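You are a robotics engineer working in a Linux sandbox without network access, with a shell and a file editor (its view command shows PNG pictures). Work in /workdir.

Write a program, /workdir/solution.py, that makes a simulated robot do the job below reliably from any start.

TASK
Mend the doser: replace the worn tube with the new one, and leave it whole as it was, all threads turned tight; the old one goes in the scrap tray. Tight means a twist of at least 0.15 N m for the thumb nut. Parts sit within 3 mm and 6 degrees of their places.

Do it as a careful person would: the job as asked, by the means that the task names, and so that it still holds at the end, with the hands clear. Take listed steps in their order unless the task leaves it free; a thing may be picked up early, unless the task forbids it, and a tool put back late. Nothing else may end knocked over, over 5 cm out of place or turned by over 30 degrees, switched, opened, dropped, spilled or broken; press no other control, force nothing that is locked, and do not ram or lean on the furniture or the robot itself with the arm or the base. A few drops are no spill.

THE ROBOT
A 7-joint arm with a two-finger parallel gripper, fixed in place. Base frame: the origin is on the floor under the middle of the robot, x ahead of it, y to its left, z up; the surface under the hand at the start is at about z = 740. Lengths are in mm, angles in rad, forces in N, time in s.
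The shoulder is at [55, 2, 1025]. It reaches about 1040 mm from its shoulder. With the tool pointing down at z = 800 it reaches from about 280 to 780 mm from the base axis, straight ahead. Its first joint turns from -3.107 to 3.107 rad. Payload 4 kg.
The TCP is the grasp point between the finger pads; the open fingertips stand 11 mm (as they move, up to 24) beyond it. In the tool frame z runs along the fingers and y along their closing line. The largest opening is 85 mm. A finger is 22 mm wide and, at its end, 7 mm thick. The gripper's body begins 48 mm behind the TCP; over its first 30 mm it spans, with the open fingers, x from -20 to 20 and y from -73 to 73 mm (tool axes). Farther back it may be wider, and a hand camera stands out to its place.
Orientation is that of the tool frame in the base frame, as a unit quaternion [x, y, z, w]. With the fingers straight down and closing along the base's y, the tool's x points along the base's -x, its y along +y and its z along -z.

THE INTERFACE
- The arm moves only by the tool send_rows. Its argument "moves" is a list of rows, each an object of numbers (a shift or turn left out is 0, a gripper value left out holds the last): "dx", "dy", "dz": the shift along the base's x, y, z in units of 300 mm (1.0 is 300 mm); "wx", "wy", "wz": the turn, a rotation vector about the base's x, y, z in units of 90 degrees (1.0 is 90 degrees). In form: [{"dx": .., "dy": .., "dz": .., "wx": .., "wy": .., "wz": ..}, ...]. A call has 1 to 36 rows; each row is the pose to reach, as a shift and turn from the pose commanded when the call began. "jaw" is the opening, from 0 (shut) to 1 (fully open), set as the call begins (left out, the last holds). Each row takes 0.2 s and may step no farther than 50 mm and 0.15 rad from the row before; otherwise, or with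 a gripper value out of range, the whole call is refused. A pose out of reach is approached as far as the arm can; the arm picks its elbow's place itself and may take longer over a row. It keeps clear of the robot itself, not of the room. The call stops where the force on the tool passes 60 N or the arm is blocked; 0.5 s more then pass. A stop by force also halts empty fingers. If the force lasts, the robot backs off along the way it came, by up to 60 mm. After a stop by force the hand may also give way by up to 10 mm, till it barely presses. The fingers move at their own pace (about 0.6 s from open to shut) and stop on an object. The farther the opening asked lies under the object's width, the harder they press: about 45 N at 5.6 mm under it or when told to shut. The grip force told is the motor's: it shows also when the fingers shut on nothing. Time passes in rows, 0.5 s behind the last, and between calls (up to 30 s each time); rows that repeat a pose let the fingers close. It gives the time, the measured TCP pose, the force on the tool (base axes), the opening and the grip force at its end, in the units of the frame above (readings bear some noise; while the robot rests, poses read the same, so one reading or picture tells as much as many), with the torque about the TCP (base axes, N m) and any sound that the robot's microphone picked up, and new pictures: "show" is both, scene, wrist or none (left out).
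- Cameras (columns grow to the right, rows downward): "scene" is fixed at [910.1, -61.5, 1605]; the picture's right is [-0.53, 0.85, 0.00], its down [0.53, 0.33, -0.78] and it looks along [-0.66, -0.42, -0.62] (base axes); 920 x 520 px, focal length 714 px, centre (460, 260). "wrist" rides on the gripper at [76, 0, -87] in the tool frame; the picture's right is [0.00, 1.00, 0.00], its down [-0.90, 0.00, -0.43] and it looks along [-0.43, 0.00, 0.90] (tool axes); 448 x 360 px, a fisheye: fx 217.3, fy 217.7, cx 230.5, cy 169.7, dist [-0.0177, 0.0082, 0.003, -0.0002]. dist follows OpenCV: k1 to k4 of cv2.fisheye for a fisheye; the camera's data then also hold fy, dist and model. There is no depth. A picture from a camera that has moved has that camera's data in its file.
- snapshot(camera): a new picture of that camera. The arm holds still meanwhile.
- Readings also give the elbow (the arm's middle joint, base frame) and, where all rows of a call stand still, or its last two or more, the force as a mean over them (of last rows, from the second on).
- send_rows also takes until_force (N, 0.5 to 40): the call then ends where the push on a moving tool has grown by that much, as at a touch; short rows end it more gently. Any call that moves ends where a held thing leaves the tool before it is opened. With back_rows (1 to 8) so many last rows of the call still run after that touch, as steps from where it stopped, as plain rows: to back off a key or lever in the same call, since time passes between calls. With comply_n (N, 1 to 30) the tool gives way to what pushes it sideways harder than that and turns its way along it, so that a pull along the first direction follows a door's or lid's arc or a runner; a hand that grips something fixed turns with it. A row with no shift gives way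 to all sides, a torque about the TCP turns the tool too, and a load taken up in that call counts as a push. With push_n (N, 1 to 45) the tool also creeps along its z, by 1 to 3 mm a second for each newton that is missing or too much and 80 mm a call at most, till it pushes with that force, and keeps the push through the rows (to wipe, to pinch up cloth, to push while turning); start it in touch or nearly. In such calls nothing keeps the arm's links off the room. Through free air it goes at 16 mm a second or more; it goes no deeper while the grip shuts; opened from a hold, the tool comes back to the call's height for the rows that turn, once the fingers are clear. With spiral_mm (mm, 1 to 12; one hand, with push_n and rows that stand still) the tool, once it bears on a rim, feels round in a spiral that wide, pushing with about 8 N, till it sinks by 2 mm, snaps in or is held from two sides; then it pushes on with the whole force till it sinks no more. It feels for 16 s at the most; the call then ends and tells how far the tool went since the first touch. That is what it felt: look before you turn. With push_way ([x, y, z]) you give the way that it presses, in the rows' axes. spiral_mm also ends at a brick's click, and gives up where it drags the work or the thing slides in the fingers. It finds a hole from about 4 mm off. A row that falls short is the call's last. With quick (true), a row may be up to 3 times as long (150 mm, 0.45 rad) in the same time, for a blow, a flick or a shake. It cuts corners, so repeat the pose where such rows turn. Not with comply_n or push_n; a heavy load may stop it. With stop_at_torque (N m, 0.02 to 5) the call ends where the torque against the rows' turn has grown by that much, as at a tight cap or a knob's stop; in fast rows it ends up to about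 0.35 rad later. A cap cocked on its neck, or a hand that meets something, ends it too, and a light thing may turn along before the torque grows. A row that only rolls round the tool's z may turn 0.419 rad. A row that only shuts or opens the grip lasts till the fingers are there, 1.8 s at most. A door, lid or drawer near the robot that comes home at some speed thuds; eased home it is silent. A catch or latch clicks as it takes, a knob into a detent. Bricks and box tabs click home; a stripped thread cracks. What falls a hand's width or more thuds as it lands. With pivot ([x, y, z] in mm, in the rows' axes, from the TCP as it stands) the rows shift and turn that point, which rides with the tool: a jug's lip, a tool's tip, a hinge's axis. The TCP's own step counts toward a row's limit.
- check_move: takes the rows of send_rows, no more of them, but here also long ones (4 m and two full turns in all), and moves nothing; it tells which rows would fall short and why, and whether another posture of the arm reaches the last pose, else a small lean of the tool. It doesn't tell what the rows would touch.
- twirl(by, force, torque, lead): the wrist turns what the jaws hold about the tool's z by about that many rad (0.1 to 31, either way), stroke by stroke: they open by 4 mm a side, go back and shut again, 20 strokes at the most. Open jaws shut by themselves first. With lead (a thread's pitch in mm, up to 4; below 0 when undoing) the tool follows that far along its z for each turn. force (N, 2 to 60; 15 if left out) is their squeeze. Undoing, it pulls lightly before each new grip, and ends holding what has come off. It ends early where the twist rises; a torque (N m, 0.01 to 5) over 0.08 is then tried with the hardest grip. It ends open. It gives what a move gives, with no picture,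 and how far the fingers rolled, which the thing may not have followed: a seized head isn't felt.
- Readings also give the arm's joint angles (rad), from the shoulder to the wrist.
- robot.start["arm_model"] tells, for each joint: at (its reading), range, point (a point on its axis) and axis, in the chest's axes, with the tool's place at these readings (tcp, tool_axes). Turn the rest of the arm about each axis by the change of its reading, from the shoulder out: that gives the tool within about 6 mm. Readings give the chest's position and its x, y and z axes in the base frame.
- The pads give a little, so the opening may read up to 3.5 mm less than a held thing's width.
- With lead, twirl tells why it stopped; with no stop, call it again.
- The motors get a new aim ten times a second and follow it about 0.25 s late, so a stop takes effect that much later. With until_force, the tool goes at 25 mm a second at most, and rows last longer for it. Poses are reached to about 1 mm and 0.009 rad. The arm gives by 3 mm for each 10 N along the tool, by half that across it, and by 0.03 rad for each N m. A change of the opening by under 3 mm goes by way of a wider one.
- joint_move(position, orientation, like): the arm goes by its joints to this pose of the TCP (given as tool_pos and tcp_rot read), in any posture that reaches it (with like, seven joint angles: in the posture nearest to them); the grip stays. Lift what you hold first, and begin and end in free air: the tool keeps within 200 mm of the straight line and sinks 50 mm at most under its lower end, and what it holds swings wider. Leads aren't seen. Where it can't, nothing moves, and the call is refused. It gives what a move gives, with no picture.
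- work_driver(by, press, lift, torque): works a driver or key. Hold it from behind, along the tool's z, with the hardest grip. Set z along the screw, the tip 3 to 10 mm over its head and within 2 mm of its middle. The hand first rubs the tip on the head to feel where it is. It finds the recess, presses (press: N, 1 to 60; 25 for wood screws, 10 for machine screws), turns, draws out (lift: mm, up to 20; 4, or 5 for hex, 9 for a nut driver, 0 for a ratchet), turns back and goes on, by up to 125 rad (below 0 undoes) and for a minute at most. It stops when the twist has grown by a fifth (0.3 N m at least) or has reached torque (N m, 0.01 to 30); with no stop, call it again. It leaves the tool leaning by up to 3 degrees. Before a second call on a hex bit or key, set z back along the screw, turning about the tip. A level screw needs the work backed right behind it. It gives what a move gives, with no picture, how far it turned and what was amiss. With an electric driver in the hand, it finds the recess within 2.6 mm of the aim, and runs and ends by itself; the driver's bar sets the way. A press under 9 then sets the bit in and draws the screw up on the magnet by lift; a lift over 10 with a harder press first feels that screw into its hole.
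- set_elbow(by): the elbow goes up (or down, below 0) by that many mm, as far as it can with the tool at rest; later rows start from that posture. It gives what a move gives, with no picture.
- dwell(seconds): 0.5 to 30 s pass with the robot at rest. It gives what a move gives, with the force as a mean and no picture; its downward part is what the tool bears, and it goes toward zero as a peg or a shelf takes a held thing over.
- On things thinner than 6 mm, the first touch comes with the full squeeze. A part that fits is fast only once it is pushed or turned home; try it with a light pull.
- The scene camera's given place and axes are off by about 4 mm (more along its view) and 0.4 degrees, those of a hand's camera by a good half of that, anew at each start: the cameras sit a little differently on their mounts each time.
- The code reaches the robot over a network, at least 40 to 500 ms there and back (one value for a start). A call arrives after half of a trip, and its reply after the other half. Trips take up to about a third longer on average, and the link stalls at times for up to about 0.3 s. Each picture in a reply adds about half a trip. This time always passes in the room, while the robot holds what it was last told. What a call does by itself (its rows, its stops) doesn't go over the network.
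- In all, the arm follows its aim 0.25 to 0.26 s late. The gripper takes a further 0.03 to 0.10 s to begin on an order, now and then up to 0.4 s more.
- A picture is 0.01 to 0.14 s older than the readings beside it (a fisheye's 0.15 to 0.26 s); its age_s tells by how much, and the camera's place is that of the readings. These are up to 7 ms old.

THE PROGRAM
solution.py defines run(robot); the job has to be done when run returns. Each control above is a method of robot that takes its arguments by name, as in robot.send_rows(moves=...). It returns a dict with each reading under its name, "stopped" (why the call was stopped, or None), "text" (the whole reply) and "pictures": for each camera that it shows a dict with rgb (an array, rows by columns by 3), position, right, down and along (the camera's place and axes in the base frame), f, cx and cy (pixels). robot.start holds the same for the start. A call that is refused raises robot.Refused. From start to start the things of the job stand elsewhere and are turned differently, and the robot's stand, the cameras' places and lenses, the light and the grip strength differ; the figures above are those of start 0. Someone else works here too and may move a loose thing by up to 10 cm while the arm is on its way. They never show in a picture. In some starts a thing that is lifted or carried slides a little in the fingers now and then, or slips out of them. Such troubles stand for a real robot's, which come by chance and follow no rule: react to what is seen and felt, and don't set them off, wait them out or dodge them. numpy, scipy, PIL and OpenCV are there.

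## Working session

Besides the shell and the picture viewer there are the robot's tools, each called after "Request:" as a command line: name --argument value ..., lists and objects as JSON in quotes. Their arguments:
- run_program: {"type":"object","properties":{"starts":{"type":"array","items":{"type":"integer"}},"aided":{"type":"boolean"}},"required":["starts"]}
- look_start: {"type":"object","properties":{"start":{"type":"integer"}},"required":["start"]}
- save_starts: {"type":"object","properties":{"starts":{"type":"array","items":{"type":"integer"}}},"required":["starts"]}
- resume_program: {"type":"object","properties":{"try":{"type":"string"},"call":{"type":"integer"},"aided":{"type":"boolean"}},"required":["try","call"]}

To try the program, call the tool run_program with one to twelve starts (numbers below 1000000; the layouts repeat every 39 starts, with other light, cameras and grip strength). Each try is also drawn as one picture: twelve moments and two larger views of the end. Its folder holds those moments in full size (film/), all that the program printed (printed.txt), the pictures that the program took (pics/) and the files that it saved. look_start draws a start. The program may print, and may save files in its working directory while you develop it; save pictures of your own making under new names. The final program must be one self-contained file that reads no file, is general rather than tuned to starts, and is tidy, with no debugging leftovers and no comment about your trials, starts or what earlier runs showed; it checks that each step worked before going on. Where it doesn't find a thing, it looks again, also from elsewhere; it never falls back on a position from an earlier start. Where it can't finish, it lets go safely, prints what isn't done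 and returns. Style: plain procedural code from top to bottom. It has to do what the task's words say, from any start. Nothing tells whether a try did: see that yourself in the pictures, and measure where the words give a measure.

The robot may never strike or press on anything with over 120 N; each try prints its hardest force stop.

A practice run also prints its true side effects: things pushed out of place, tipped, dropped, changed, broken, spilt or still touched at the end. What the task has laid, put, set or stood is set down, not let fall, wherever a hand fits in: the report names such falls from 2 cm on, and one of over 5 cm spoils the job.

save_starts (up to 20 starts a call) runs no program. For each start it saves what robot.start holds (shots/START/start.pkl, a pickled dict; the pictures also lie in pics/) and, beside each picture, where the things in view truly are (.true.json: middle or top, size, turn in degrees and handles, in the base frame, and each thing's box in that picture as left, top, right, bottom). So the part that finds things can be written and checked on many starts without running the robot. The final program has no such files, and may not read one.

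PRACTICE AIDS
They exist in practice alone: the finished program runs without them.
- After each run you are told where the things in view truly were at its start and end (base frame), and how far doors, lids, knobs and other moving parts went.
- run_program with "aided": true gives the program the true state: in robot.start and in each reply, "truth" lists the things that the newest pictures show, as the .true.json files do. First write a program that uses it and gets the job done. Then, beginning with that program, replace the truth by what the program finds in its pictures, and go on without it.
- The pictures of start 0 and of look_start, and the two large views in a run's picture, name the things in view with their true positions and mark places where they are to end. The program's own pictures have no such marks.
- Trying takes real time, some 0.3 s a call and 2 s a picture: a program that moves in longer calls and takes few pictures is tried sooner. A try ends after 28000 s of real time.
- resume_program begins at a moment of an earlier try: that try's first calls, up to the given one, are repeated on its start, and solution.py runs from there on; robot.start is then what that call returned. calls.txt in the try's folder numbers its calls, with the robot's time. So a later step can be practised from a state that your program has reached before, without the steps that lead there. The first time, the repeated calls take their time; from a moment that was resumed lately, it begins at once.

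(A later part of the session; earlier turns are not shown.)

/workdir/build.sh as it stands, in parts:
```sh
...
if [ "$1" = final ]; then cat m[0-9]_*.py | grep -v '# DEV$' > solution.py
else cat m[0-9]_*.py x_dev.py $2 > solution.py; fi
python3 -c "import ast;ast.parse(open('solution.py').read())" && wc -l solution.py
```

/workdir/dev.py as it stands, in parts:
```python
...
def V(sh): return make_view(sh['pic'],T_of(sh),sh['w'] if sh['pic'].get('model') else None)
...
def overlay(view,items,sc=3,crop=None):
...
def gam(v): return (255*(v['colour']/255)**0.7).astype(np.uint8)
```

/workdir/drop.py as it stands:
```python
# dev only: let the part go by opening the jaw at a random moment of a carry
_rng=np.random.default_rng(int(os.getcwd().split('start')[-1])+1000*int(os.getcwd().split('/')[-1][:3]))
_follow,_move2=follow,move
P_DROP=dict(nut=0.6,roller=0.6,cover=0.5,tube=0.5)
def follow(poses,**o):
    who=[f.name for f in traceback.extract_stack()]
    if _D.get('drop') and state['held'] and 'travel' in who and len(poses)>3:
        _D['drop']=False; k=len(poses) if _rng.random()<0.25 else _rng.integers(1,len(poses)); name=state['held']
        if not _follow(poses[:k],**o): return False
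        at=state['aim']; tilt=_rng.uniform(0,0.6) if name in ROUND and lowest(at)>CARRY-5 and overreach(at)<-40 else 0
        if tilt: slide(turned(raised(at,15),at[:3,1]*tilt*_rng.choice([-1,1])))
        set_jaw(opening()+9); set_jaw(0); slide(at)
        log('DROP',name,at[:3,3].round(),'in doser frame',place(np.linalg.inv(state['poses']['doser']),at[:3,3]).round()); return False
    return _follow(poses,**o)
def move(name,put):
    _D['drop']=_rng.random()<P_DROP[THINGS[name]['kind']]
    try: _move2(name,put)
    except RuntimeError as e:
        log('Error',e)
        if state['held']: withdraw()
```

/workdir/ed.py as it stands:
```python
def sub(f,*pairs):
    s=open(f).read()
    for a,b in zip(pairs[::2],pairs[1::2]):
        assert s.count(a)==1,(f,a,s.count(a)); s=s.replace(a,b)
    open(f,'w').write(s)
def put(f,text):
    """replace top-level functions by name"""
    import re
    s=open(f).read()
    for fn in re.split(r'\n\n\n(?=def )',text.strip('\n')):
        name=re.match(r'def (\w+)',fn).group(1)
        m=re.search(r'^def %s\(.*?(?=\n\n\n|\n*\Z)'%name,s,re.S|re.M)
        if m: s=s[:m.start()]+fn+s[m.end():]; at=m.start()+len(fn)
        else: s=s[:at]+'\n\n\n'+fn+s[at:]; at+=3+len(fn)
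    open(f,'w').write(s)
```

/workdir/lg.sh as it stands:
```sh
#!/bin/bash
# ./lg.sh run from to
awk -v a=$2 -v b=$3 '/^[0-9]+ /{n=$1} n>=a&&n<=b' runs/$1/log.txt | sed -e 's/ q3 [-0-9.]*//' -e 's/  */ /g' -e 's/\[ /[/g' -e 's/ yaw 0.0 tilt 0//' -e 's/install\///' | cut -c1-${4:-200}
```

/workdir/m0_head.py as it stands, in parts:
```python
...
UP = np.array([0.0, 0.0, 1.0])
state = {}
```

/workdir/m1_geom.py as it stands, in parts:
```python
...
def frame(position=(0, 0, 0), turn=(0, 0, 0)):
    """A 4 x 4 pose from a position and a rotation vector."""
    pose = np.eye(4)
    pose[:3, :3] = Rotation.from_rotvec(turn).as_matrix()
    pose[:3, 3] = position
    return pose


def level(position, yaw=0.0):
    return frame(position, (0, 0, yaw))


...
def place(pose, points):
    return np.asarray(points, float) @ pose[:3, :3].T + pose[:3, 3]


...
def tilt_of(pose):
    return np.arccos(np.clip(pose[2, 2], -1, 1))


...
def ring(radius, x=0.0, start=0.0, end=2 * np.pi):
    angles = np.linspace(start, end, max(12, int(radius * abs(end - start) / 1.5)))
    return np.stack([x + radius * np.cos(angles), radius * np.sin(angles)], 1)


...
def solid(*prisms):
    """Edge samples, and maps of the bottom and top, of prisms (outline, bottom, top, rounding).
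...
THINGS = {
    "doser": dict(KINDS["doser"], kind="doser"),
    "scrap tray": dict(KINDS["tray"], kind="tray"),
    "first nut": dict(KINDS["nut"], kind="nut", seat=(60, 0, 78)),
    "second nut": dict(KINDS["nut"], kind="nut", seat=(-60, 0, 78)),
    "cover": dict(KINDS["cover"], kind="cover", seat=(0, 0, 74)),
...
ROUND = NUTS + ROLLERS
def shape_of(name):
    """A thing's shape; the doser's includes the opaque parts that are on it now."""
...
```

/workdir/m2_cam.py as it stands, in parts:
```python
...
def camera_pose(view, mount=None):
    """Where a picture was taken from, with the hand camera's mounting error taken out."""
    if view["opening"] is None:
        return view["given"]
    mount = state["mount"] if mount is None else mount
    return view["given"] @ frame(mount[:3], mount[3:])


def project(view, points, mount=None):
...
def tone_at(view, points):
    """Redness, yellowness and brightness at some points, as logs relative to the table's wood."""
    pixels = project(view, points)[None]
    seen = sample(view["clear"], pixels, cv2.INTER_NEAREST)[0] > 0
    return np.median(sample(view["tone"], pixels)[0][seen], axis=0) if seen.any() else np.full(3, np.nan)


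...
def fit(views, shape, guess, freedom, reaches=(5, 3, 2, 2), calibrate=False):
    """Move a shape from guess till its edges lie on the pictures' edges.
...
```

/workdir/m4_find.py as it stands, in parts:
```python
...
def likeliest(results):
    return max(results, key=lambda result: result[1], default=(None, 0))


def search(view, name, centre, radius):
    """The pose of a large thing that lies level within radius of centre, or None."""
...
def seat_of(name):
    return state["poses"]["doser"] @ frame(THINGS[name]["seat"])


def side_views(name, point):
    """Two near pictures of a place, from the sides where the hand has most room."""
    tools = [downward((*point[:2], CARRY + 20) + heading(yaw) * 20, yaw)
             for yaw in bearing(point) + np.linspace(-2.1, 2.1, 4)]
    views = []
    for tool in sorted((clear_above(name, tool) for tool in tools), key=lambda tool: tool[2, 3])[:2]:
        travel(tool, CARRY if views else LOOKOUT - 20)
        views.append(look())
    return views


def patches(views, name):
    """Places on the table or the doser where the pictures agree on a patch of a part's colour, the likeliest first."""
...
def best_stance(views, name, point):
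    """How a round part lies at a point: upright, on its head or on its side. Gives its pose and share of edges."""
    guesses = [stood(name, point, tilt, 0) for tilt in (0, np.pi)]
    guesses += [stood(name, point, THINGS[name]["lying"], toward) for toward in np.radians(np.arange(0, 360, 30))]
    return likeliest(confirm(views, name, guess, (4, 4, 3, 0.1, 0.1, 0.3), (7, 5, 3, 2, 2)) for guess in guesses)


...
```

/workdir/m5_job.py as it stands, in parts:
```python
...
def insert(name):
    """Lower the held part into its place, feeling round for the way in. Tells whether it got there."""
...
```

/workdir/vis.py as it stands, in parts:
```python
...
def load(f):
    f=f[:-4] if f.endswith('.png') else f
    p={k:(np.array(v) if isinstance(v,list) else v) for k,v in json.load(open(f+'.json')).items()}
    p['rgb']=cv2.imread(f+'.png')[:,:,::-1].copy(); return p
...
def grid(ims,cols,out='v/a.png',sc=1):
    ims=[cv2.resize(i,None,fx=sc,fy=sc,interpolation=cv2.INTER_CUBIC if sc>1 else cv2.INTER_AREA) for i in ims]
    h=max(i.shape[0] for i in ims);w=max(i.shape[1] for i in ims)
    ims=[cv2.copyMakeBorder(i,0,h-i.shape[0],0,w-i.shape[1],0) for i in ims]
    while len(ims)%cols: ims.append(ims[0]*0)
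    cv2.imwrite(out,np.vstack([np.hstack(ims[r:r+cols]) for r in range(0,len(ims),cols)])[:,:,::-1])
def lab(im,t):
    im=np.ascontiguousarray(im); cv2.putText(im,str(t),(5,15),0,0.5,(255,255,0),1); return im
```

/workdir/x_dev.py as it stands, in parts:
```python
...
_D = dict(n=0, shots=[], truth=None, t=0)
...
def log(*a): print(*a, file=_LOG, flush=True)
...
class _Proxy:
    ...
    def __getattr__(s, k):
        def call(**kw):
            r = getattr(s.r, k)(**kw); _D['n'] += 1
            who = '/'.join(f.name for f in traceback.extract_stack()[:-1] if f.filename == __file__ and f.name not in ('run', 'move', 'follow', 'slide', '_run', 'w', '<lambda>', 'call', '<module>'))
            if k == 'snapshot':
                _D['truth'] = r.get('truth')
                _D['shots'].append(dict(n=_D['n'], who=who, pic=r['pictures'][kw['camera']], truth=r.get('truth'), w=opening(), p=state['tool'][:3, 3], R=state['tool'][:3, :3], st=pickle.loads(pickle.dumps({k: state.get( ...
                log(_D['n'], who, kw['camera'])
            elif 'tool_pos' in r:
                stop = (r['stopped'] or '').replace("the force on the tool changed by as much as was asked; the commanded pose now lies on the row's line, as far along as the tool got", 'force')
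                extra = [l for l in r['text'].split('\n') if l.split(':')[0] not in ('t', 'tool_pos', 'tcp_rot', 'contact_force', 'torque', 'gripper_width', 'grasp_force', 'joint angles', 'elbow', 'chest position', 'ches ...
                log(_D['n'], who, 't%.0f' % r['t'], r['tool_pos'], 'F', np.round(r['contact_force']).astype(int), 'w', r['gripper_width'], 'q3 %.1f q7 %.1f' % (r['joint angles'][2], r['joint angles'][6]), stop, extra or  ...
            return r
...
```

```bash
cd /workdir; cat > dr.py <<'EOF'
import sys,re,glob,pickle,numpy as np
for d in sorted(glob.glob('runs/%s_*'%sys.argv[1])):
    T=open(d+'/log.txt').read(); print('##',d[-3:],T.split('\n')[-2])
    for blk in T.split('== STEP ')[1:]:
        head=blk.split('\n')[0].split(); n0=int(head[-1]); calls=re.findall(r'^(\d+) ',blk,re.M)
        D=np.linalg.inv(pickle.load(open(d+'/state_%d.pkl'%n0,'rb'))[1]['poses']['doser'])
        m=re.search(r'DROP.*?\[(.*?)\].*\[(.*?)\]',blk); err=re.findall(r'Error.*',blk); ins=[l.split()[-1] for l in re.findall(r'INSERT.*',blk)]
        if not(m or err or len(ins)>2 or 'TRUTH' in blk): continue
        s='%s %s @%d+%d'%(head[0],head[-5],n0,len(calls))
        if m:
            at=np.array(m.group(1).split(),float); tr=[x for t in re.findall(r'TRUTH (.*)',blk[m.end():])[:2] for x in eval(t)]
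            s+=' drop(%s)'%','.join('%d'%float(x) for x in m.group(2).split())
            if tr:
                x=min(tr,key=lambda x:np.linalg.norm(x[1][:2]-at[:2])); s+='->(%d,%d,%d)t%d'%(*(D@[*x[1],1])[:3],x[3])
        print(' ',s,'find',blk.count('TRUTH')//2,'reach',len(re.findall(r'pick/reach_for/set_jaw',blk)),'shut',blk.count('pick/set_jaw'),'ins',len(ins),ins[-1:] or '',err[0][6:60] if err else 'ok')
EOF
python3 dr.py 018; grep -h '  aim' runs/018_start237/log.txt | python3 -c "
import sys,re,numpy as np
A=np.array([[float(x) for x in re.sub(r'[\[\]]|aim',' ',l).split()] for l in sys.stdin]); print(np.median(np.abs(A),0),np.percentile(np.abs(A),95,axis=0))"
```

```text
## 235 real 4842
  0 nut @27+141 drop(145,-6,138)->(139,75,13)t90 find 3 reach 3 shut 2 ins 0  the first nut is nowhere to be seen
  1 nut @167+46 drop(169,-7,138)->(169,-10,9)t0 find 1 reach 2 shut 2 ins 0  ok
  2 cover @212+37 drop(-121,-185,141)->(-119,-182,12)t0 find 1 reach 2 shut 2 ins 0  ok
  3 roller @248+173 drop(48,-13,141)->(14,-15,61)t76 find 2 reach 5 shut 1 ins 0  the first roller is nowhere to be seen
  4 roller @420+74 drop(147,-65,142)->(136,-41,11)t76 find 1 reach 4 shut 4 ins 0  ok
  6 tube @510+38 drop(129,90,139)->(109,141,18)t4 find 1 reach 2 shut 2 ins 1 ['-0.6'] ok
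  7 roller @547+85 find 1 reach 2 shut 0 ins 0  the first roller is nowhere to be seen
  8 roller @631+59 drop(145,-65,141)->(158,-148,9)t0 find 1 reach 3 shut 3 ins 1 ['-0.1'] ok
  9 cover @689+37 drop(-1,3,147)->(0,0,86)t1 find 1 reach 2 shut 2 ins 1 ['0.7'] ok
  10 nut @725+369 drop(-254,-176,140)->(-229,-144,9)t180 find 4 reach 12 shut 13 ins 13 ['1.0'] the first nut would not go where it belongs
  11 nut @1093+90 drop(23,-1,137)->(-23,-39,60)t10 find 1 reach 1 shut 1 ins 0  the second nut is nowhere to be seen
## 236 real 1809
  1 nut @45+208 drop(-52,-13,143)->(-96,81,13)t90 find 5 reach 3 shut 2 ins 0  the second nut is nowhere to be seen
  7 roller @330+59 drop(49,-173,140)->(47,-176,9)t0 find 1 reach 3 shut 3 ins 1 ['0.3'] ok
  8 roller @388+68 drop(171,-7,76)->(171,-6,9)t0 find 1 reach 3 shut 3 ins 3 ['0.6'] ok
  10 nut @475+160 drop(60,0,130)->(89,-5,9)t180 find 7 reach 4 shut 3 ins 0  the first nut can't be made out from near by
  11 nut @634+80 find 1 reach 1 shut 0 ins 0  the second nut is nowhere to be seen
## 237 real 1821
  0 nut @19+93 drop(43,146,137)->(52,299,9)t180 find 1 reach 1 shut 1 ins 0  the first nut is nowhere to be seen
  6 tube @193+39 drop(0,-58,117)->(1,-16,60)t0 find 1 reach 2 shut 2 ins 1 ['-0.8'] ok
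  7 roller @231+58 drop(-173,-104,142)->(-172,-106,9)t0 find 1 reach 3 shut 3 ins 1 ['0.3'] ok
  9 cover @303+45 drop(0,0,135)->(0,0,86)t0 find 2 reach 2 shut 1 ins 0  the cover can't be made out from near by
  10 nut @347+80 find 1 reach 1 shut 0 ins 0  the first nut is nowhere to be seen
  11 nut @426+39 find 1 reach 1 shut 1 ins 1 ['-0.6'] ok
## 240 real 2325
  0 nut @27+116 drop(109,5,138)->(139,100,13)t90 find 2 reach 6 shut 6 ins 0  ok
  1 nut @142+92 drop(-49,48,142) find 1 reach 1 shut 1 ins 0  the second nut is nowhere to be seen
  2 cover @233+37 drop(-60,-239,142) find 1 reach 2 shut 2 ins 0  ok
  3 roller @269+91 drop(20,0,141) find 1 reach 1 shut 1 ins 0  the first roller is nowhere to be seen
  4 roller @359+78 drop(-22,50,141) find 1 reach 4 shut 4 ins 0  ok
  7 roller @471+125 find 2 reach 2 shut 2 ins 0  the first roller is nowhere to be seen
  8 roller @595+37 find 0 reach 1 shut 1 ins 4 ['-0.3'] ok
  9 cover @631+255 find 0 reach 12 shut 12 ins 24 ['-0.1'] the cover would not go where it belongs
  10 nut @885+89 drop(75,0,143)->(-25,235,9)t180 find 1 reach 1 shut 1 ins 0  the first nut is nowhere to be seen
  11 nut @973+82 find 1 reach 1 shut 0 ins 0  the second nut is nowhere to be seen
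## 241 real 1879
  0 nut @19+213 drop(81,-22,138)->(113,-17,9)t180 find 8 reach 7 shut 4 ins 0  the first nut can't be made out from near by
  2 cover @249+55 drop(-22,-62,141)->(-3,-151,15)t152 find 3 reach 2 shut 1 ins 0  the cover can't be made out from near by
  5 tube @338+39 drop(-165,-65,142)->(-177,-13,32)t22 find 1 reach 2 shut 2 ins 0  ok
  6 tube @376+37 drop(120,-12,140)->(162,7,18)t10 find 1 reach 2 shut 2 ins 1 ['-0.4'] ok
  7 roller @412+72 drop(-91,-176,76)->(-95,-179,11)t76 find 1 reach 4 shut 4 ins 1 ['-0.1'] ok
  9 cover @498+24 find 1 reach 1 shut 0 ins 0  the cover can't be made out from near by
  10 nut @521+84 find 1 reach 4 shut 4 ins 1 ['-0.0'] ok
  11 nut @604+75 find 0 reach 12 shut 0 ins 0  the second nut would not go where it belongs
## 242 real 13166
  1 nut @38+46 drop(82,-20,143)->(100,-14,9)t180 find 1 reach 2 shut 2 ins 0  ok
  2 cover @83+37 drop(-239,-237,142) find 1 reach 2 shut 2 ins 0  ok
  3 roller @119+91 drop(-58,-119,141) find 1 reach 1 shut 1 ins 0  the first roller is nowhere to be seen
  4 roller @209+92 drop(-61,-92,142) find 1 reach 1 shut 1 ins 0  the second roller is nowhere to be seen
  5 tube @300+72 drop(-202,-18,144)->(-230,19,14)t0 find 1 reach 2 shut 2 ins 0  ok
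  6 tube @371+33 find 0 reach 1 shut 1 ins 4 ['-0.0'] ok
  7 roller @403+141 drop(330,-4,140) find 3 reach 4 shut 4 ins 1 ['0.6'] ok
  8 roller @543+80 find 1 reach 1 shut 0 ins 0  the second roller is nowhere to be seen
  9 cover @622+39 drop(-238,-237,122) find 1 reach 2 shut 2 ins 1 ['-0.2'] ok
  10 nut @660+310 drop(8,-103,137) find 1 reach 12 shut 12 ins 11 ['-2.3'] the first nut would not go where it belongs
  11 nut @969+295 find 0 reach 12 shut 12 ins 12 ['-0.8'] the second nut would not go where it belongs
## 244 real 8159
  1 nut @37+275 drop(74,-201,138)->(56,-152,13)t90 find 7 reach 7 shut 6 ins 0  the second nut is nowhere to be seen
  4 roller @341+47 drop(-33,-58,140)->(-30,-57,81)t0 find 1 reach 2 shut 2 ins 0  ok
  6 tube @405+39 drop(233,61,100)->(224,102,14)t0 find 1 reach 2 shut 2 ins 1 ['-0.6'] ok
  8 roller @458+78 drop(-21,1,141)->(-2,0,75)t180 find 1 reach 1 shut 1 ins 0  the second roller is nowhere to be seen
  9 cover @535+734 drop(0,3,138)->(0,4,98)t16 find 3 reach 12 shut 10 ins 96 ['11.1'] the cover would not go where it belongs
  10 nut @1268+344 drop(56,-13,138)->(146,-45,9)t180 find 1 reach 12 shut 12 ins 14 ['-3.2'] the first nut would not go where it belongs
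  11 nut @1611+237 find 10 reach 3 shut 2 ins 0  the second nut can't be made out from near by
## 247 real 7088
  0 nut @19+84 drop(-182,-64,137)->(-59,0,87)t0 find 1 reach 2 shut 2 ins 0  ok
  1 nut @102+71 drop(-13,-13,137) find 1 reach 2 shut 2 ins 0  ok
  2 cover @172+37 drop(-97,-20,141) find 1 reach 2 shut 2 ins 0  ok
  5 tube @238+43 drop(40,150,143) find 1 reach 2 shut 2 ins 0  ok
  6 tube @280+37 drop(194,6,139) find 1 reach 2 shut 2 ins 1 ['0.5'] ok
  8 roller @331+91 drop(-142,57,141)->(-196,142,9)t180 find 1 reach 1 shut 1 ins 0  the second roller is nowhere to be seen
  9 cover @421+41 drop(-227,-45,150)->(-228,-45,12)t0 find 1 reach 2 shut 2 ins 1 ['0.3'] ok
  10 nut @461+293 find 0 reach 12 shut 13 ins 11 ['-2.1'] the first nut would not go where it belongs
[0.4 0.4 0.5 2.  2.  2. ] [ 1.3   1.52 20.62 50.2  43.4  57.  ]
```

```bash
cd /workdir && python3 - <<'EOF'
import sys; sys.path.insert(0,'/workdir')
from ed import *
sub('x_dev.py',"""        def call(**kw):
""","""        def call(**kw):
            if time.time() - _D.setdefault('t0', time.time()) > _D.get('limit', 2400): raise TimeoutError('dev limit')
""")
EOF
cat > ep.py <<'EOF'
from dev import *
import re
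TN={'nut':'thumb nut','roller':'roller','cover':'pump cover'}
def episodes(pat):
    """find_again episodes: (run, name, state, shots, true part)"""
    for d in sorted(glob.glob('runs/'+pat)):
        sh=pickle.load(open(d+'/shots.pkl','rb')); steps=[(int(m[2]),m[1]) for m in re.findall(r'== STEP (\d+) (.*) \w+ after call (\d+)',open(d+'/log.txt').read())]
        i=0; seen=[]
        while i<len(sh):
            if 'find_again' not in sh[i]['who']: i+=1; continue
            j=i+2
            while j<len(sh) and 'find_again/find_again' in sh[j]['who']: j+=1
            E=sh[i:j]; i=j; n0,name=[s for s in steps if s[0]<E[0]['n']][-1]
            st=pickle.load(open(d+'/state_%d.pkl'%n0,'rb'))[1]; st.update(E[0]['st']); state.update(st)
            kind=THINGS[name]['kind']; T={tuple(x['centre']):x for s in E for x in s['truth'] if x['name']==TN.get(kind,name)}
            others=[seat_of(o) if o in st['fitted'] else st['poses'][o] for o in ROUND if o!=name and THINGS[o]['kind']==kind]
            T=[x for c,x in T.items() if all(np.linalg.norm(c-place(o,(0,0,9)))>8 for o in others)]
            x=min(T,key=lambda x:np.linalg.norm(x['centre'][:2]-st['poses'][name][:2,3])) if T else None
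            key=(kind,x and (*x['centre'],x['tilt']))
            if key in seen: continue
            seen.append(key); yield d[-3:],name,pickle.loads(pickle.dumps(st)),E,x
if __name__=='__main__':
    import sys
    pickle.dump(list(episodes(sys.argv[1])),open('ep.pkl','wb'))
EOF
python3 ep.py '018_*'; cat > tp.py <<'EOF'
from dev import *
ims=[]
for k,(run,name,st,E,x) in enumerate(pickle.load(open('ep.pkl','rb'))):
    if name not in ROUND: continue
    state.update(st)
    if not x: print(k,run,E[0]['n'],name,'no truth'); continue
    views=[V(s) for s in E[2:6]]; P=patches(views,name); c=np.array(x['centre'])
    r=[i for i,p in enumerate(P) if np.linalg.norm(p[:2]-c[:2])<14 and abs(p[2]+10-c[2])<14]
    print(k,run,E[0]['n'],name.split()[1],place(np.linalg.inv(state['poses']['doser']),c).round().astype(int),'t%d'%x['tilt'],'rank',r[:1],'of',len(P),(P[r[0]]-c)[:2].round() if r else [tone_at(v,c[None]+UP*4).round(2) for v in views[:3]])
    if not r: ims+=[lab(cv2.resize(cv2.getRectSubPix(gam(v),(60,60),tuple(map(float,project(v,c)))),None,fx=2.5,fy=2.5),k) for v in views]
if ims: grid(ims,8)
EOF
python3 tp.py
```

```text
0 235 44 nut [140  75  13] t90 rank [0] of 58 [-2. -1.]
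1 235 76 nut [268  18  13] t90 rank [0] of 59 [-3.  2.]
2 235 184 nut [169  -9   9] t0 rank [0] of 61 [-0.  0.]
4 235 262 roller [ 14 -16  61] t76 rank [0] of 5 [-2.  2.]
5 235 434 roller [137 -41  11] t76 rank [0] of 3 [-1. -1.]
7 235 557 roller [ 16 -16  61] t76 rank [0] of 5 [-1.  1.]
8 235 645 roller [ 159 -149    9] t0 rank [0] of 7 [-1.  2.]
10 235 739 nut [-230 -144    9] t180 rank [0] of 73 [-0.  1.]
11 235 772 first nut no truth
12 235 983 nut [ -14 -173    9] t180 rank [0] of 55 [ 1. -0.]
13 235 1006 nut [  -9 -179    9] t180 rank [0] of 61 [1. 2.]
14 235 1107 nut [-23 -40  60] t10 rank [0] of 61 [-1. -4.]
15 236 62 nut [-97  80  13] t90 rank [4] of 58 [3. 2.]
16 236 178 nut [  36 -243   12] t90 rank [0] of 61 [-1.  1.]
17 236 344 roller [  47 -176    9] t0 rank [0] of 5 [-0.  2.]
18 236 401 roller [171  -6   9] t0 rank [0] of 6 [0. 1.]
19 236 488 nut [89 -6  9] t180 rank [0] of 50 [-1.  1.]
20 236 535 nut [-328   24   12] t90 rank [0] of 53 [-1. -1.]
21 237 36 nut [ 53 299   9] t180 rank [4] of 58 [3. 9.]
23 237 245 roller [-173 -107    9] t0 rank [0] of 4 [2. 5.]
25 237 430 nut [   2 -272    9] t0 rank [0] of 61 [-1. -2.]
26 240 44 nut [140 102  13] t90 rank [0] of 61 [-4. -3.]
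27 240 114 nut [178  32   9] t180 rank [0] of 66 [-0. -1.]
28 240 159 second nut no truth
30 240 283 first roller no truth
31 240 899 nut [-26 236   9] t180 rank [7] of 67 [3. 1.]
32 241 36 nut [114 -18   9] t180 rank [0] of 40 [1. 2.]
33 241 95 nut [ 189 -109   13] t90 rank [0] of 53 [-2.  1.]
34 241 128 nut [ 210 -112   13] t90 rank [0] of 51 [-2. -0.]
38 241 425 roller [ -95 -180   11] t76 rank [0] of 2 [-2.  1.]
40 241 540 nut [-119 -185   12] t90 rank [0] of 44 [0. 0.]
41 242 55 nut [100 -14   9] t180 rank [0] of 46 [-2.  2.]
43 242 133 roller [-37 -92  11] t78 rank [0] of 5 [-1.  2.]
45 242 468 first roller no truth
47 242 674 first nut no truth
48 244 54 nut [  56 -152   13] t90 rank [0] of 53 [-2.  3.]
49 244 86 nut [   5 -253   13] t90 rank [0] of 56 [1. 5.]
50 244 119 nut [  -4 -240   13] t90 rank [0] of 57 [2. 5.]
51 244 167 nut [  -2 -245   13] t90 rank [0] of 55 [0. 6.]
52 244 236 nut [  -3 -242   13] t90 rank [0] of 58 [0. 6.]
53 244 355 roller [-31 -58  81] t0 rank [1] of 2 [-1.  1.]
55 244 472 roller [-3  0 75] t180 rank [] of 3 [array([ 0.27,  0.51, -0.47], dtype=float32), array([ 0.61,  0.81, -1.65], dtype=float32), array([ 0.28,  0.38, -0.93], dtype=float32)]
59 244 1282 nut [147 -46   9] t180 rank [3] of 43 [2. 5.]
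60 244 1648 nut [   9 -193   13] t90 rank [0] of 49 [3. 3.]
61 244 1741 nut [   5 -174   12] t90 rank [0] of 52 [1. 4.]
62 247 36 nut [-198  136    9] t180 rank [0] of 52 [-3.  8.]
63 247 119 second nut no truth
66 247 345 roller [-196  142    9] t180 rank [0] of 5 [-4.  6.]
```

```bash
cd /workdir && cat > ts.py <<'EOF'
from dev import *
import sys,time
ims=[];out=[]
for k,(run,name,st,E,x) in enumerate(pickle.load(open('ep.pkl','rb'))):
    if name not in ROUND or not x or k in (7,13,50,51,52,34,61): continue
    state.update(st); c=np.array(x['centre'])
    sv=[s for s in E if 'side_views' in s['who']]; pairs=[sv[i:i+2] for i in range(0,len(sv),2)]
    pairs=[p for p in pairs if all(np.linalg.norm(s['p'][:2]-c[:2])<38 for s in p)]
    if not pairs: out.append('%d -'%k); continue
    P=patches([V(s) for s in E[2:6]],name); p=min(P,key=lambda p:np.linalg.norm(p+UP*10-c))
    views=[V(s) for s in pairs[0]]; pose,share=best_stance(views,name,p)
    out.append('%d t%d:%.0f s%.2f e%.0f'%(k,x['tilt'],np.degrees(tilt_of(pose)),share,np.linalg.norm(place(pose,(0,0,9))-c)))
    for v in views:
        sc=np.linalg.norm(camera_pose(v)[:3,3]-c)/75
        ims.append(lab(overlay(v,[(shape_of(name),pose)],sc,(128,128)) if len(sys.argv)>1 else cv2.resize(cv2.getRectSubPix(gam(v),(int(128/sc),)*2,tuple(map(float,project(v,c)))),(128,128),interpolation=cv2.INTER_CUBIC),'%d t%d'%(k,x['tilt'])))
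print(' | '.join(out)); grid(ims,12)
EOF
time python3 ts.py
```

```text
0 t90:90 s0.74 e1 | 1 t90:90 s0.79 e1 | 2 t0:1 s0.98 e1 | 4 t76:73 s0.64 e2 | 5 t76:75 s0.72 e2 | 8 t0:5 s0.92 e1 | 10 t180:179 s0.86 e1 | 12 t180:2 s0.88 e4 | 14 t10:7 s0.67 e1 | 15 t90:89 s0.79 e1 | 16 t90:77 s0.66 e2 | 17 t0:8 s0.85 e2 | 18 t0:8 s0.88 e2 | 19 t180:179 s0.88 e2 | 20 t90:90 s0.76 e2 | 21 t180:157 s0.70 e3 | 23 t0:9 s0.91 e2 | 25 t0:1 s0.96 e1 | 26 t90:89 s0.79 e1 | 27 t180:1 s0.84 e5 | 31 - | 32 t180:180 s0.82 e1 | 33 t90:89 s0.75 e1 | 38 t76:71 s0.80 e2 | 40 t90:89 s0.77 e1 | 41 t180:6 s0.87 e4 | 43 t78:17 s0.58 e10 | 48 t90:90 s0.75 e0 | 49 t90:88 s0.75 e1 | 53 t0:1 s0.83 e1 | 55 t180:7 s0.53 e17 | 59 t180:3 s0.82 e5 | 60 t90:12 s0.69 e4 | 62 t180:6 s0.59 e7 | 66 t180:76 s0.54 e8
real	0m40.997s
user	0m32.410s
sys	0m1.054s
```

View /workdir/v/a.png

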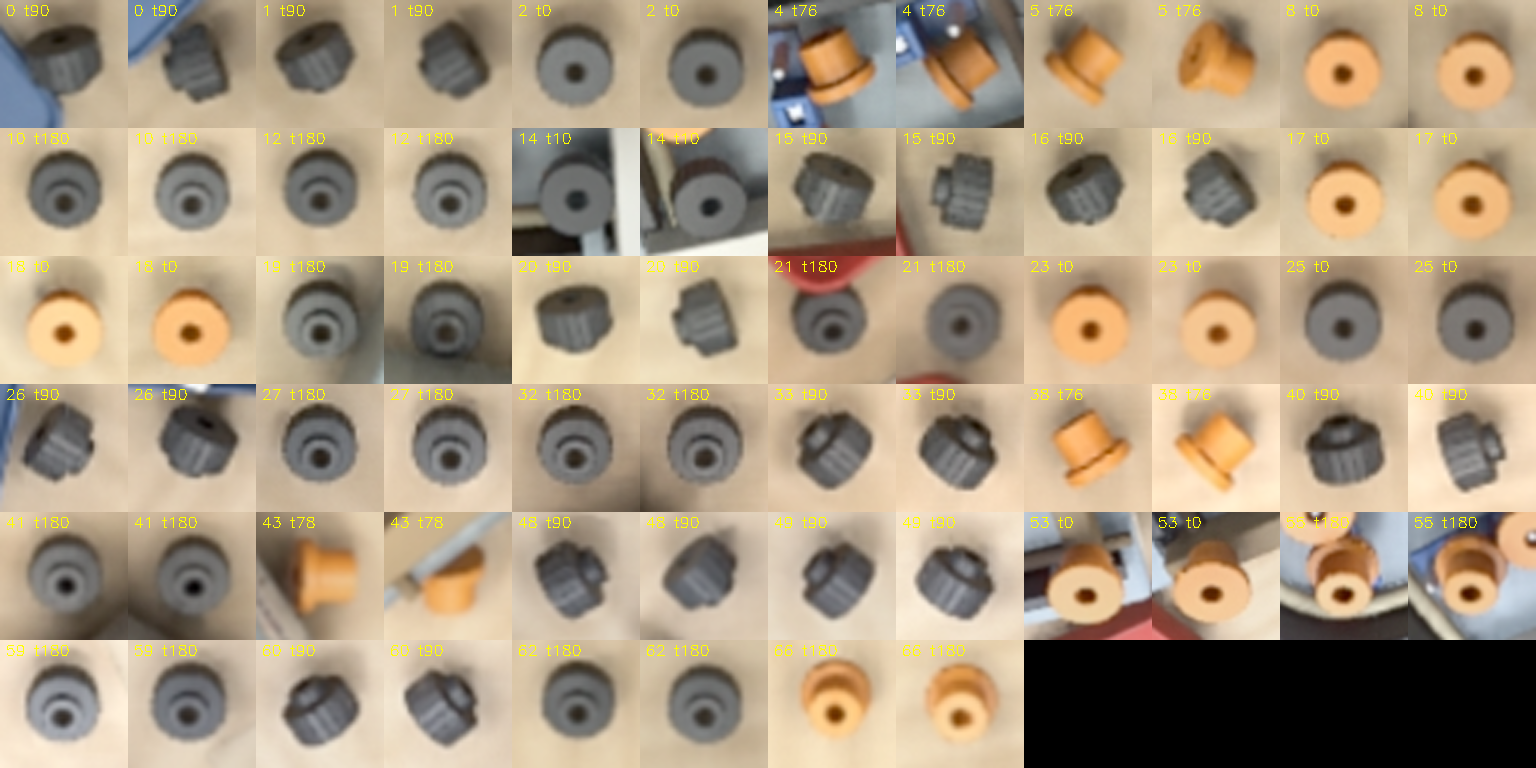

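```bash
cd /workdir && ./lg.sh 018_start241 56 96 150 | grep -v '^ aim\|spot\|/look\|reach_for/set_jaw' | sed 's/stand_up\///; s/ q7 [-0-9.]*//; s/stopped in row//'; grep -A3 'stand_up/set_down/look' runs/018_*/log.txt | grep ' fit' | awk '{printf "%s:%s/t%s ", $4,$5,($(NF-1)=="tilt"?$NF:"?")}'
```

```text
57 pick/reach_for/approach/travel t333 [-59.3, -586.1, 811.0] F [0 0 0] w 40.0 
 fit first nut 0.81 [-59.9 -584.7 758.8] d [-0.4 -0.4 0. ] [0. -0. 2.3] err [-0.8 0.3 0.8] yaw 0.0 tilt 180
59 pick/reach_for t336 [-59.0, -585.0, 795.3] F [-1 0 1] w 40.0  7: force 
60 pick/reach_for t337 [-59.2, -584.8, 810.6] F [0 0 -1] w 40.0 
62 pick/reach_for/approach/travel t345 [-57.7, -584.7, 838.8] F [0 0 -1] w 40.0 
 fit first nut 0.80 [-59.8 -584.9 758.8] d [0.1 -0.1 0. ] [0. -0. 0.7] err [-0.7 0.1 0.8] yaw 0.0 tilt 180
64 pick/reach_for t349 [-60.9, -584.4, 792.4] F [0 0 -1] w 40.0 
65 pick/reach_for/lower t352 [-58.9, -584.8, 769.4] F [0 0 0] w 40.0 
66 pick/set_jaw t354 [-58.9, -584.7, 769.5] F [-1 1 0] w 24.4 
 fit first nut 0.60 [-59.7 -584.5 758.7] d [0.7 0.2 0.1] [-0. 0. -0.] err [-0.6 0.5 0.7] yaw 0.0 tilt 180
68 pick t356 [-59.5, -585.1, 784.1] F [0 -1 0] w 24.4 
69 set_down/travel t359 [-117.7, -479.4, 877.3] F [0 0 0] w 24.4 
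 fit first nut 0.66 [-118.3 -479.2 867. ] d [0. 0. -0.] [-0. 0. 0.] err [-1.1 -0.2 1. ] yaw 0.0 tilt 180
71 set_down t364 [-117.2, -478.1, 781.4] F [0 0 0] w 24.4 
72 set_down/lower t368 [-118.8, -477.4, 769.2] F [1 0 0] w 24.4  15: force 
73 set_down/let_go/set_jaw t369 [-118.8, -477.4, 769.2] F [-1 0 1] w 40.6 
74 set_down/let_go t370 [-117.5, -478.1, 799.3] F [1 0 0] w 40.6 
 fit first nut 0.77 [-119.4 -477.1 758.1] d [-1.4 1.1 0. ] [0. -0. 1.9] 
77 pick/reach_for/approach/travel t380 [-105.9, -476.6, 824.9] F [0 0 0] w 40.6 
78 pick/reach_for/approach/travel t381 [-104.2, -478.1, 802.3] F [0 1 0] w 40.6 
 fit first nut 0.88 [-119.3 -477.2 758.1] d [0.2 -0.1 0. ] [0. -0. 1.1] 
80 pick/reach_for t383 [-104.9, -478.8, 790.4] F [0 0 -1] w 40.6 
81 pick/reach_for/lower t386 [-104.5, -478.3, 766.7] F [0 0 0] w 40.6 
82 pick/set_jaw t388 [-104.6, -478.2, 766.7] F [0 0 0] w 24.9 
 fit first nut 0.71 [-121.1 -476.8 753.4] d [-0.6 0.1 -5. ] [0. 0. -0.] err [-3. 0.2 -4.6] yaw 0.0 tilt 180
84 pick t390 [-104.4, -479.0, 781.0] F [0 0 0] w 24.9 
85 set_down/travel t394 [-131.8, -476.5, 797.4] F [-1 0 0] w 24.9 
 fit first nut 0.51 [-119. -477.1 783.4] d [-0.2 0. 1.1] [-0. 0. -0.] err [4. 0.2 0.4] yaw 0.0 tilt 91
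87 set_down t396 [-132.4, -476.0, 778.3] F [1 0 0] w 24.9 
88 set_down/lower t400 [-133.2, -475.9, 766.4] F [0 0 0] w 24.9  15: force 
89 set_down/let_go/set_jaw t401 [-132.3, -476.5, 766.4] F [0 1 0] w 39.8 
90 set_down/let_go t402 [-131.9, -475.7, 796.2] F [0 0 1] w 39.8 
 fit first nut 0.40 [-122.5 -476.8 752.3] d [-3.2 0.4 0. ] [14.2 -8.2 -0. ] err [1.9 2. -0.7] yaw 0.0 tilt 90
93 pick/reach_for/approach/travel t407 [-105.6, -477.8, 805.6] F [1 0 -1] w 39.8 
 fit first nut 0.30 [-119.1 -475.4 752.3] d [0.2 1.8 0. ] [2. -1.2 -0. ] COLOUR [-0.02 -0.03 -0.02] err [5.9 5.5 -0.7] yaw 0.0 tilt 90
 TRUTH [('thumb nut', [110.0, -633.0, 827.0], 170.0, 0), ('thumb nut', [-116.0, -482.0, 753.0], -95.0, 90)]
 TRUTH [('thumb nut', [110.0, -633.0, 827.0], 170.0, 0), ('thumb nut', [-116.0, -482.0, 753.0], -95.0, 90)]
nut:0.56/t91 nut:0.38/t90 roller:0.81/t78 roller:0.71/t76 roller:0.62/t1 roller:0.81/t0 nut:0.71/t179 nut:0.79/t? nut:0.68/t90 nut:0.37/t90 nut:0.60/t179 nut:0.78/t? nut:0.65/t90 nut:0.18/t90 nut:0.90/t91 nut:0.34/t90 nut:0.80/t90 nut:0.76/t90 nut:0.90/t0 nut:0.80/t0 roller:0.72/t? roller:0.73/t? roller:0.68/t? roller:0.88/t? nut:0.66/t180 nut:0.77/t? nut:0.51/t91 nut:0.40/t90 nut:0.38/t91 nut:0.56/t90 roller:0.36/t83 roller:0.67/t76 roller:0.83/t3 roller:0.87/t0 nut:0.53/t91 nut:0.61/t90 nut:0.86/t91 nut:0.65/t90 nut:0.93/t0 nut:0.83/t0 roller:0.56/t? roller:0.72/t? roller:0.69/t? roller:0.78/t? nut:0.88/t90 nut:0.35/t90 nut:0.41/t91 nut:0.34/t90 nut:0.57/t91 nut:0.62/t90 nut:0.48/t90 nut:0.56/t90 nut:0.43/t91 nut:0.57/t90 nut:0.46/t91 nut:0.30/t90 nut:0.54/t92 nut:0.39/t90 
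```

```bash
cd /workdir && cat > t.py <<'EOF'
from dev import *
C={'nut':[],'roller':[]}
for k,(run,name,st,E,x) in enumerate(pickle.load(open('ep.pkl','rb'))):
    if k not in (0,1,15,20,26,33,40,48,49,10,19,32,2,25, 4,5,38,8,17,23,53,66): continue
    state.update(st); c=np.array(x['centre'])
    sv=[s for s in E if 'side_views' in s['who'] and np.linalg.norm(s['p'][:2]-c[:2])<38][:2]; views=[V(s) for s in sv]
    for v in views: v['given']=camera_pose(v)
    state['mount']=np.zeros(6); t=np.radians(x['tilt'])
    G=[level(c,a)@frame(turn=(0,t,0))@frame((0,0,-9.3)) for a in (np.radians(np.arange(0,360,20)) if 1<t<2 else [0])]
    pose,sh=likeliest(fit(views,shape_of(name),g,(2,2,1,.05,.05,.3)) for g in G); C[THINGS[name]['kind']].append((views,pose,k))
def nut(R,r,h,o): return [(ring(R),h,18,0),(ring(r),0,h,0)]+[(ring(o)[::-1],z,z,0) for z in (0,18)]
def rol(R,r,h,o): return [(ring(R),h,19,0),(ring(r),0,h,0)]+[(ring(o)[::-1],z,z,0) for z in (0,19)]
for kind,f,p in (('nut',nut,[12.3,7,6,3.5]),('roller',rol,[12.2,8.5,16,3.3])):
    p=np.array(p,float)
    def sc(p):
        s=solid(*f(*p)); return np.array([fit(v,s,pose,(2,2,1,.05,.05,.3),(3,2,2))[1] for v,pose,k in C[kind]])
    best=sc(p).mean(); print(kind,best)
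    for step in (0.8,0.4,0.2):
        for i in range(4):
            for d in (step,-step):
                q=p.copy(); q[i]+=d; s=sc(q).mean()
                if s>best: best,p=s,q; break
    print(p,best,sc(p).round(2))
EOF
time python3 t.py; python3 ts.py o >/dev/null
```

```text
nut 0.8072925642336175
[12.3  6.4  5.6  3.9] 0.8531257465365882 [0.76 0.79 0.96 0.91 0.83 0.89 0.79 0.96 0.81 0.9  0.85 0.87 0.79 0.82]
roller 0.8276968628396182
[12.2  8.5 15.4  3.5] 0.8553233637010715 [0.66 0.9  0.95 0.93 0.95 0.82 0.75 0.88]
real	0m37.717s
user	0m25.309s
sys	0m0.769s
```

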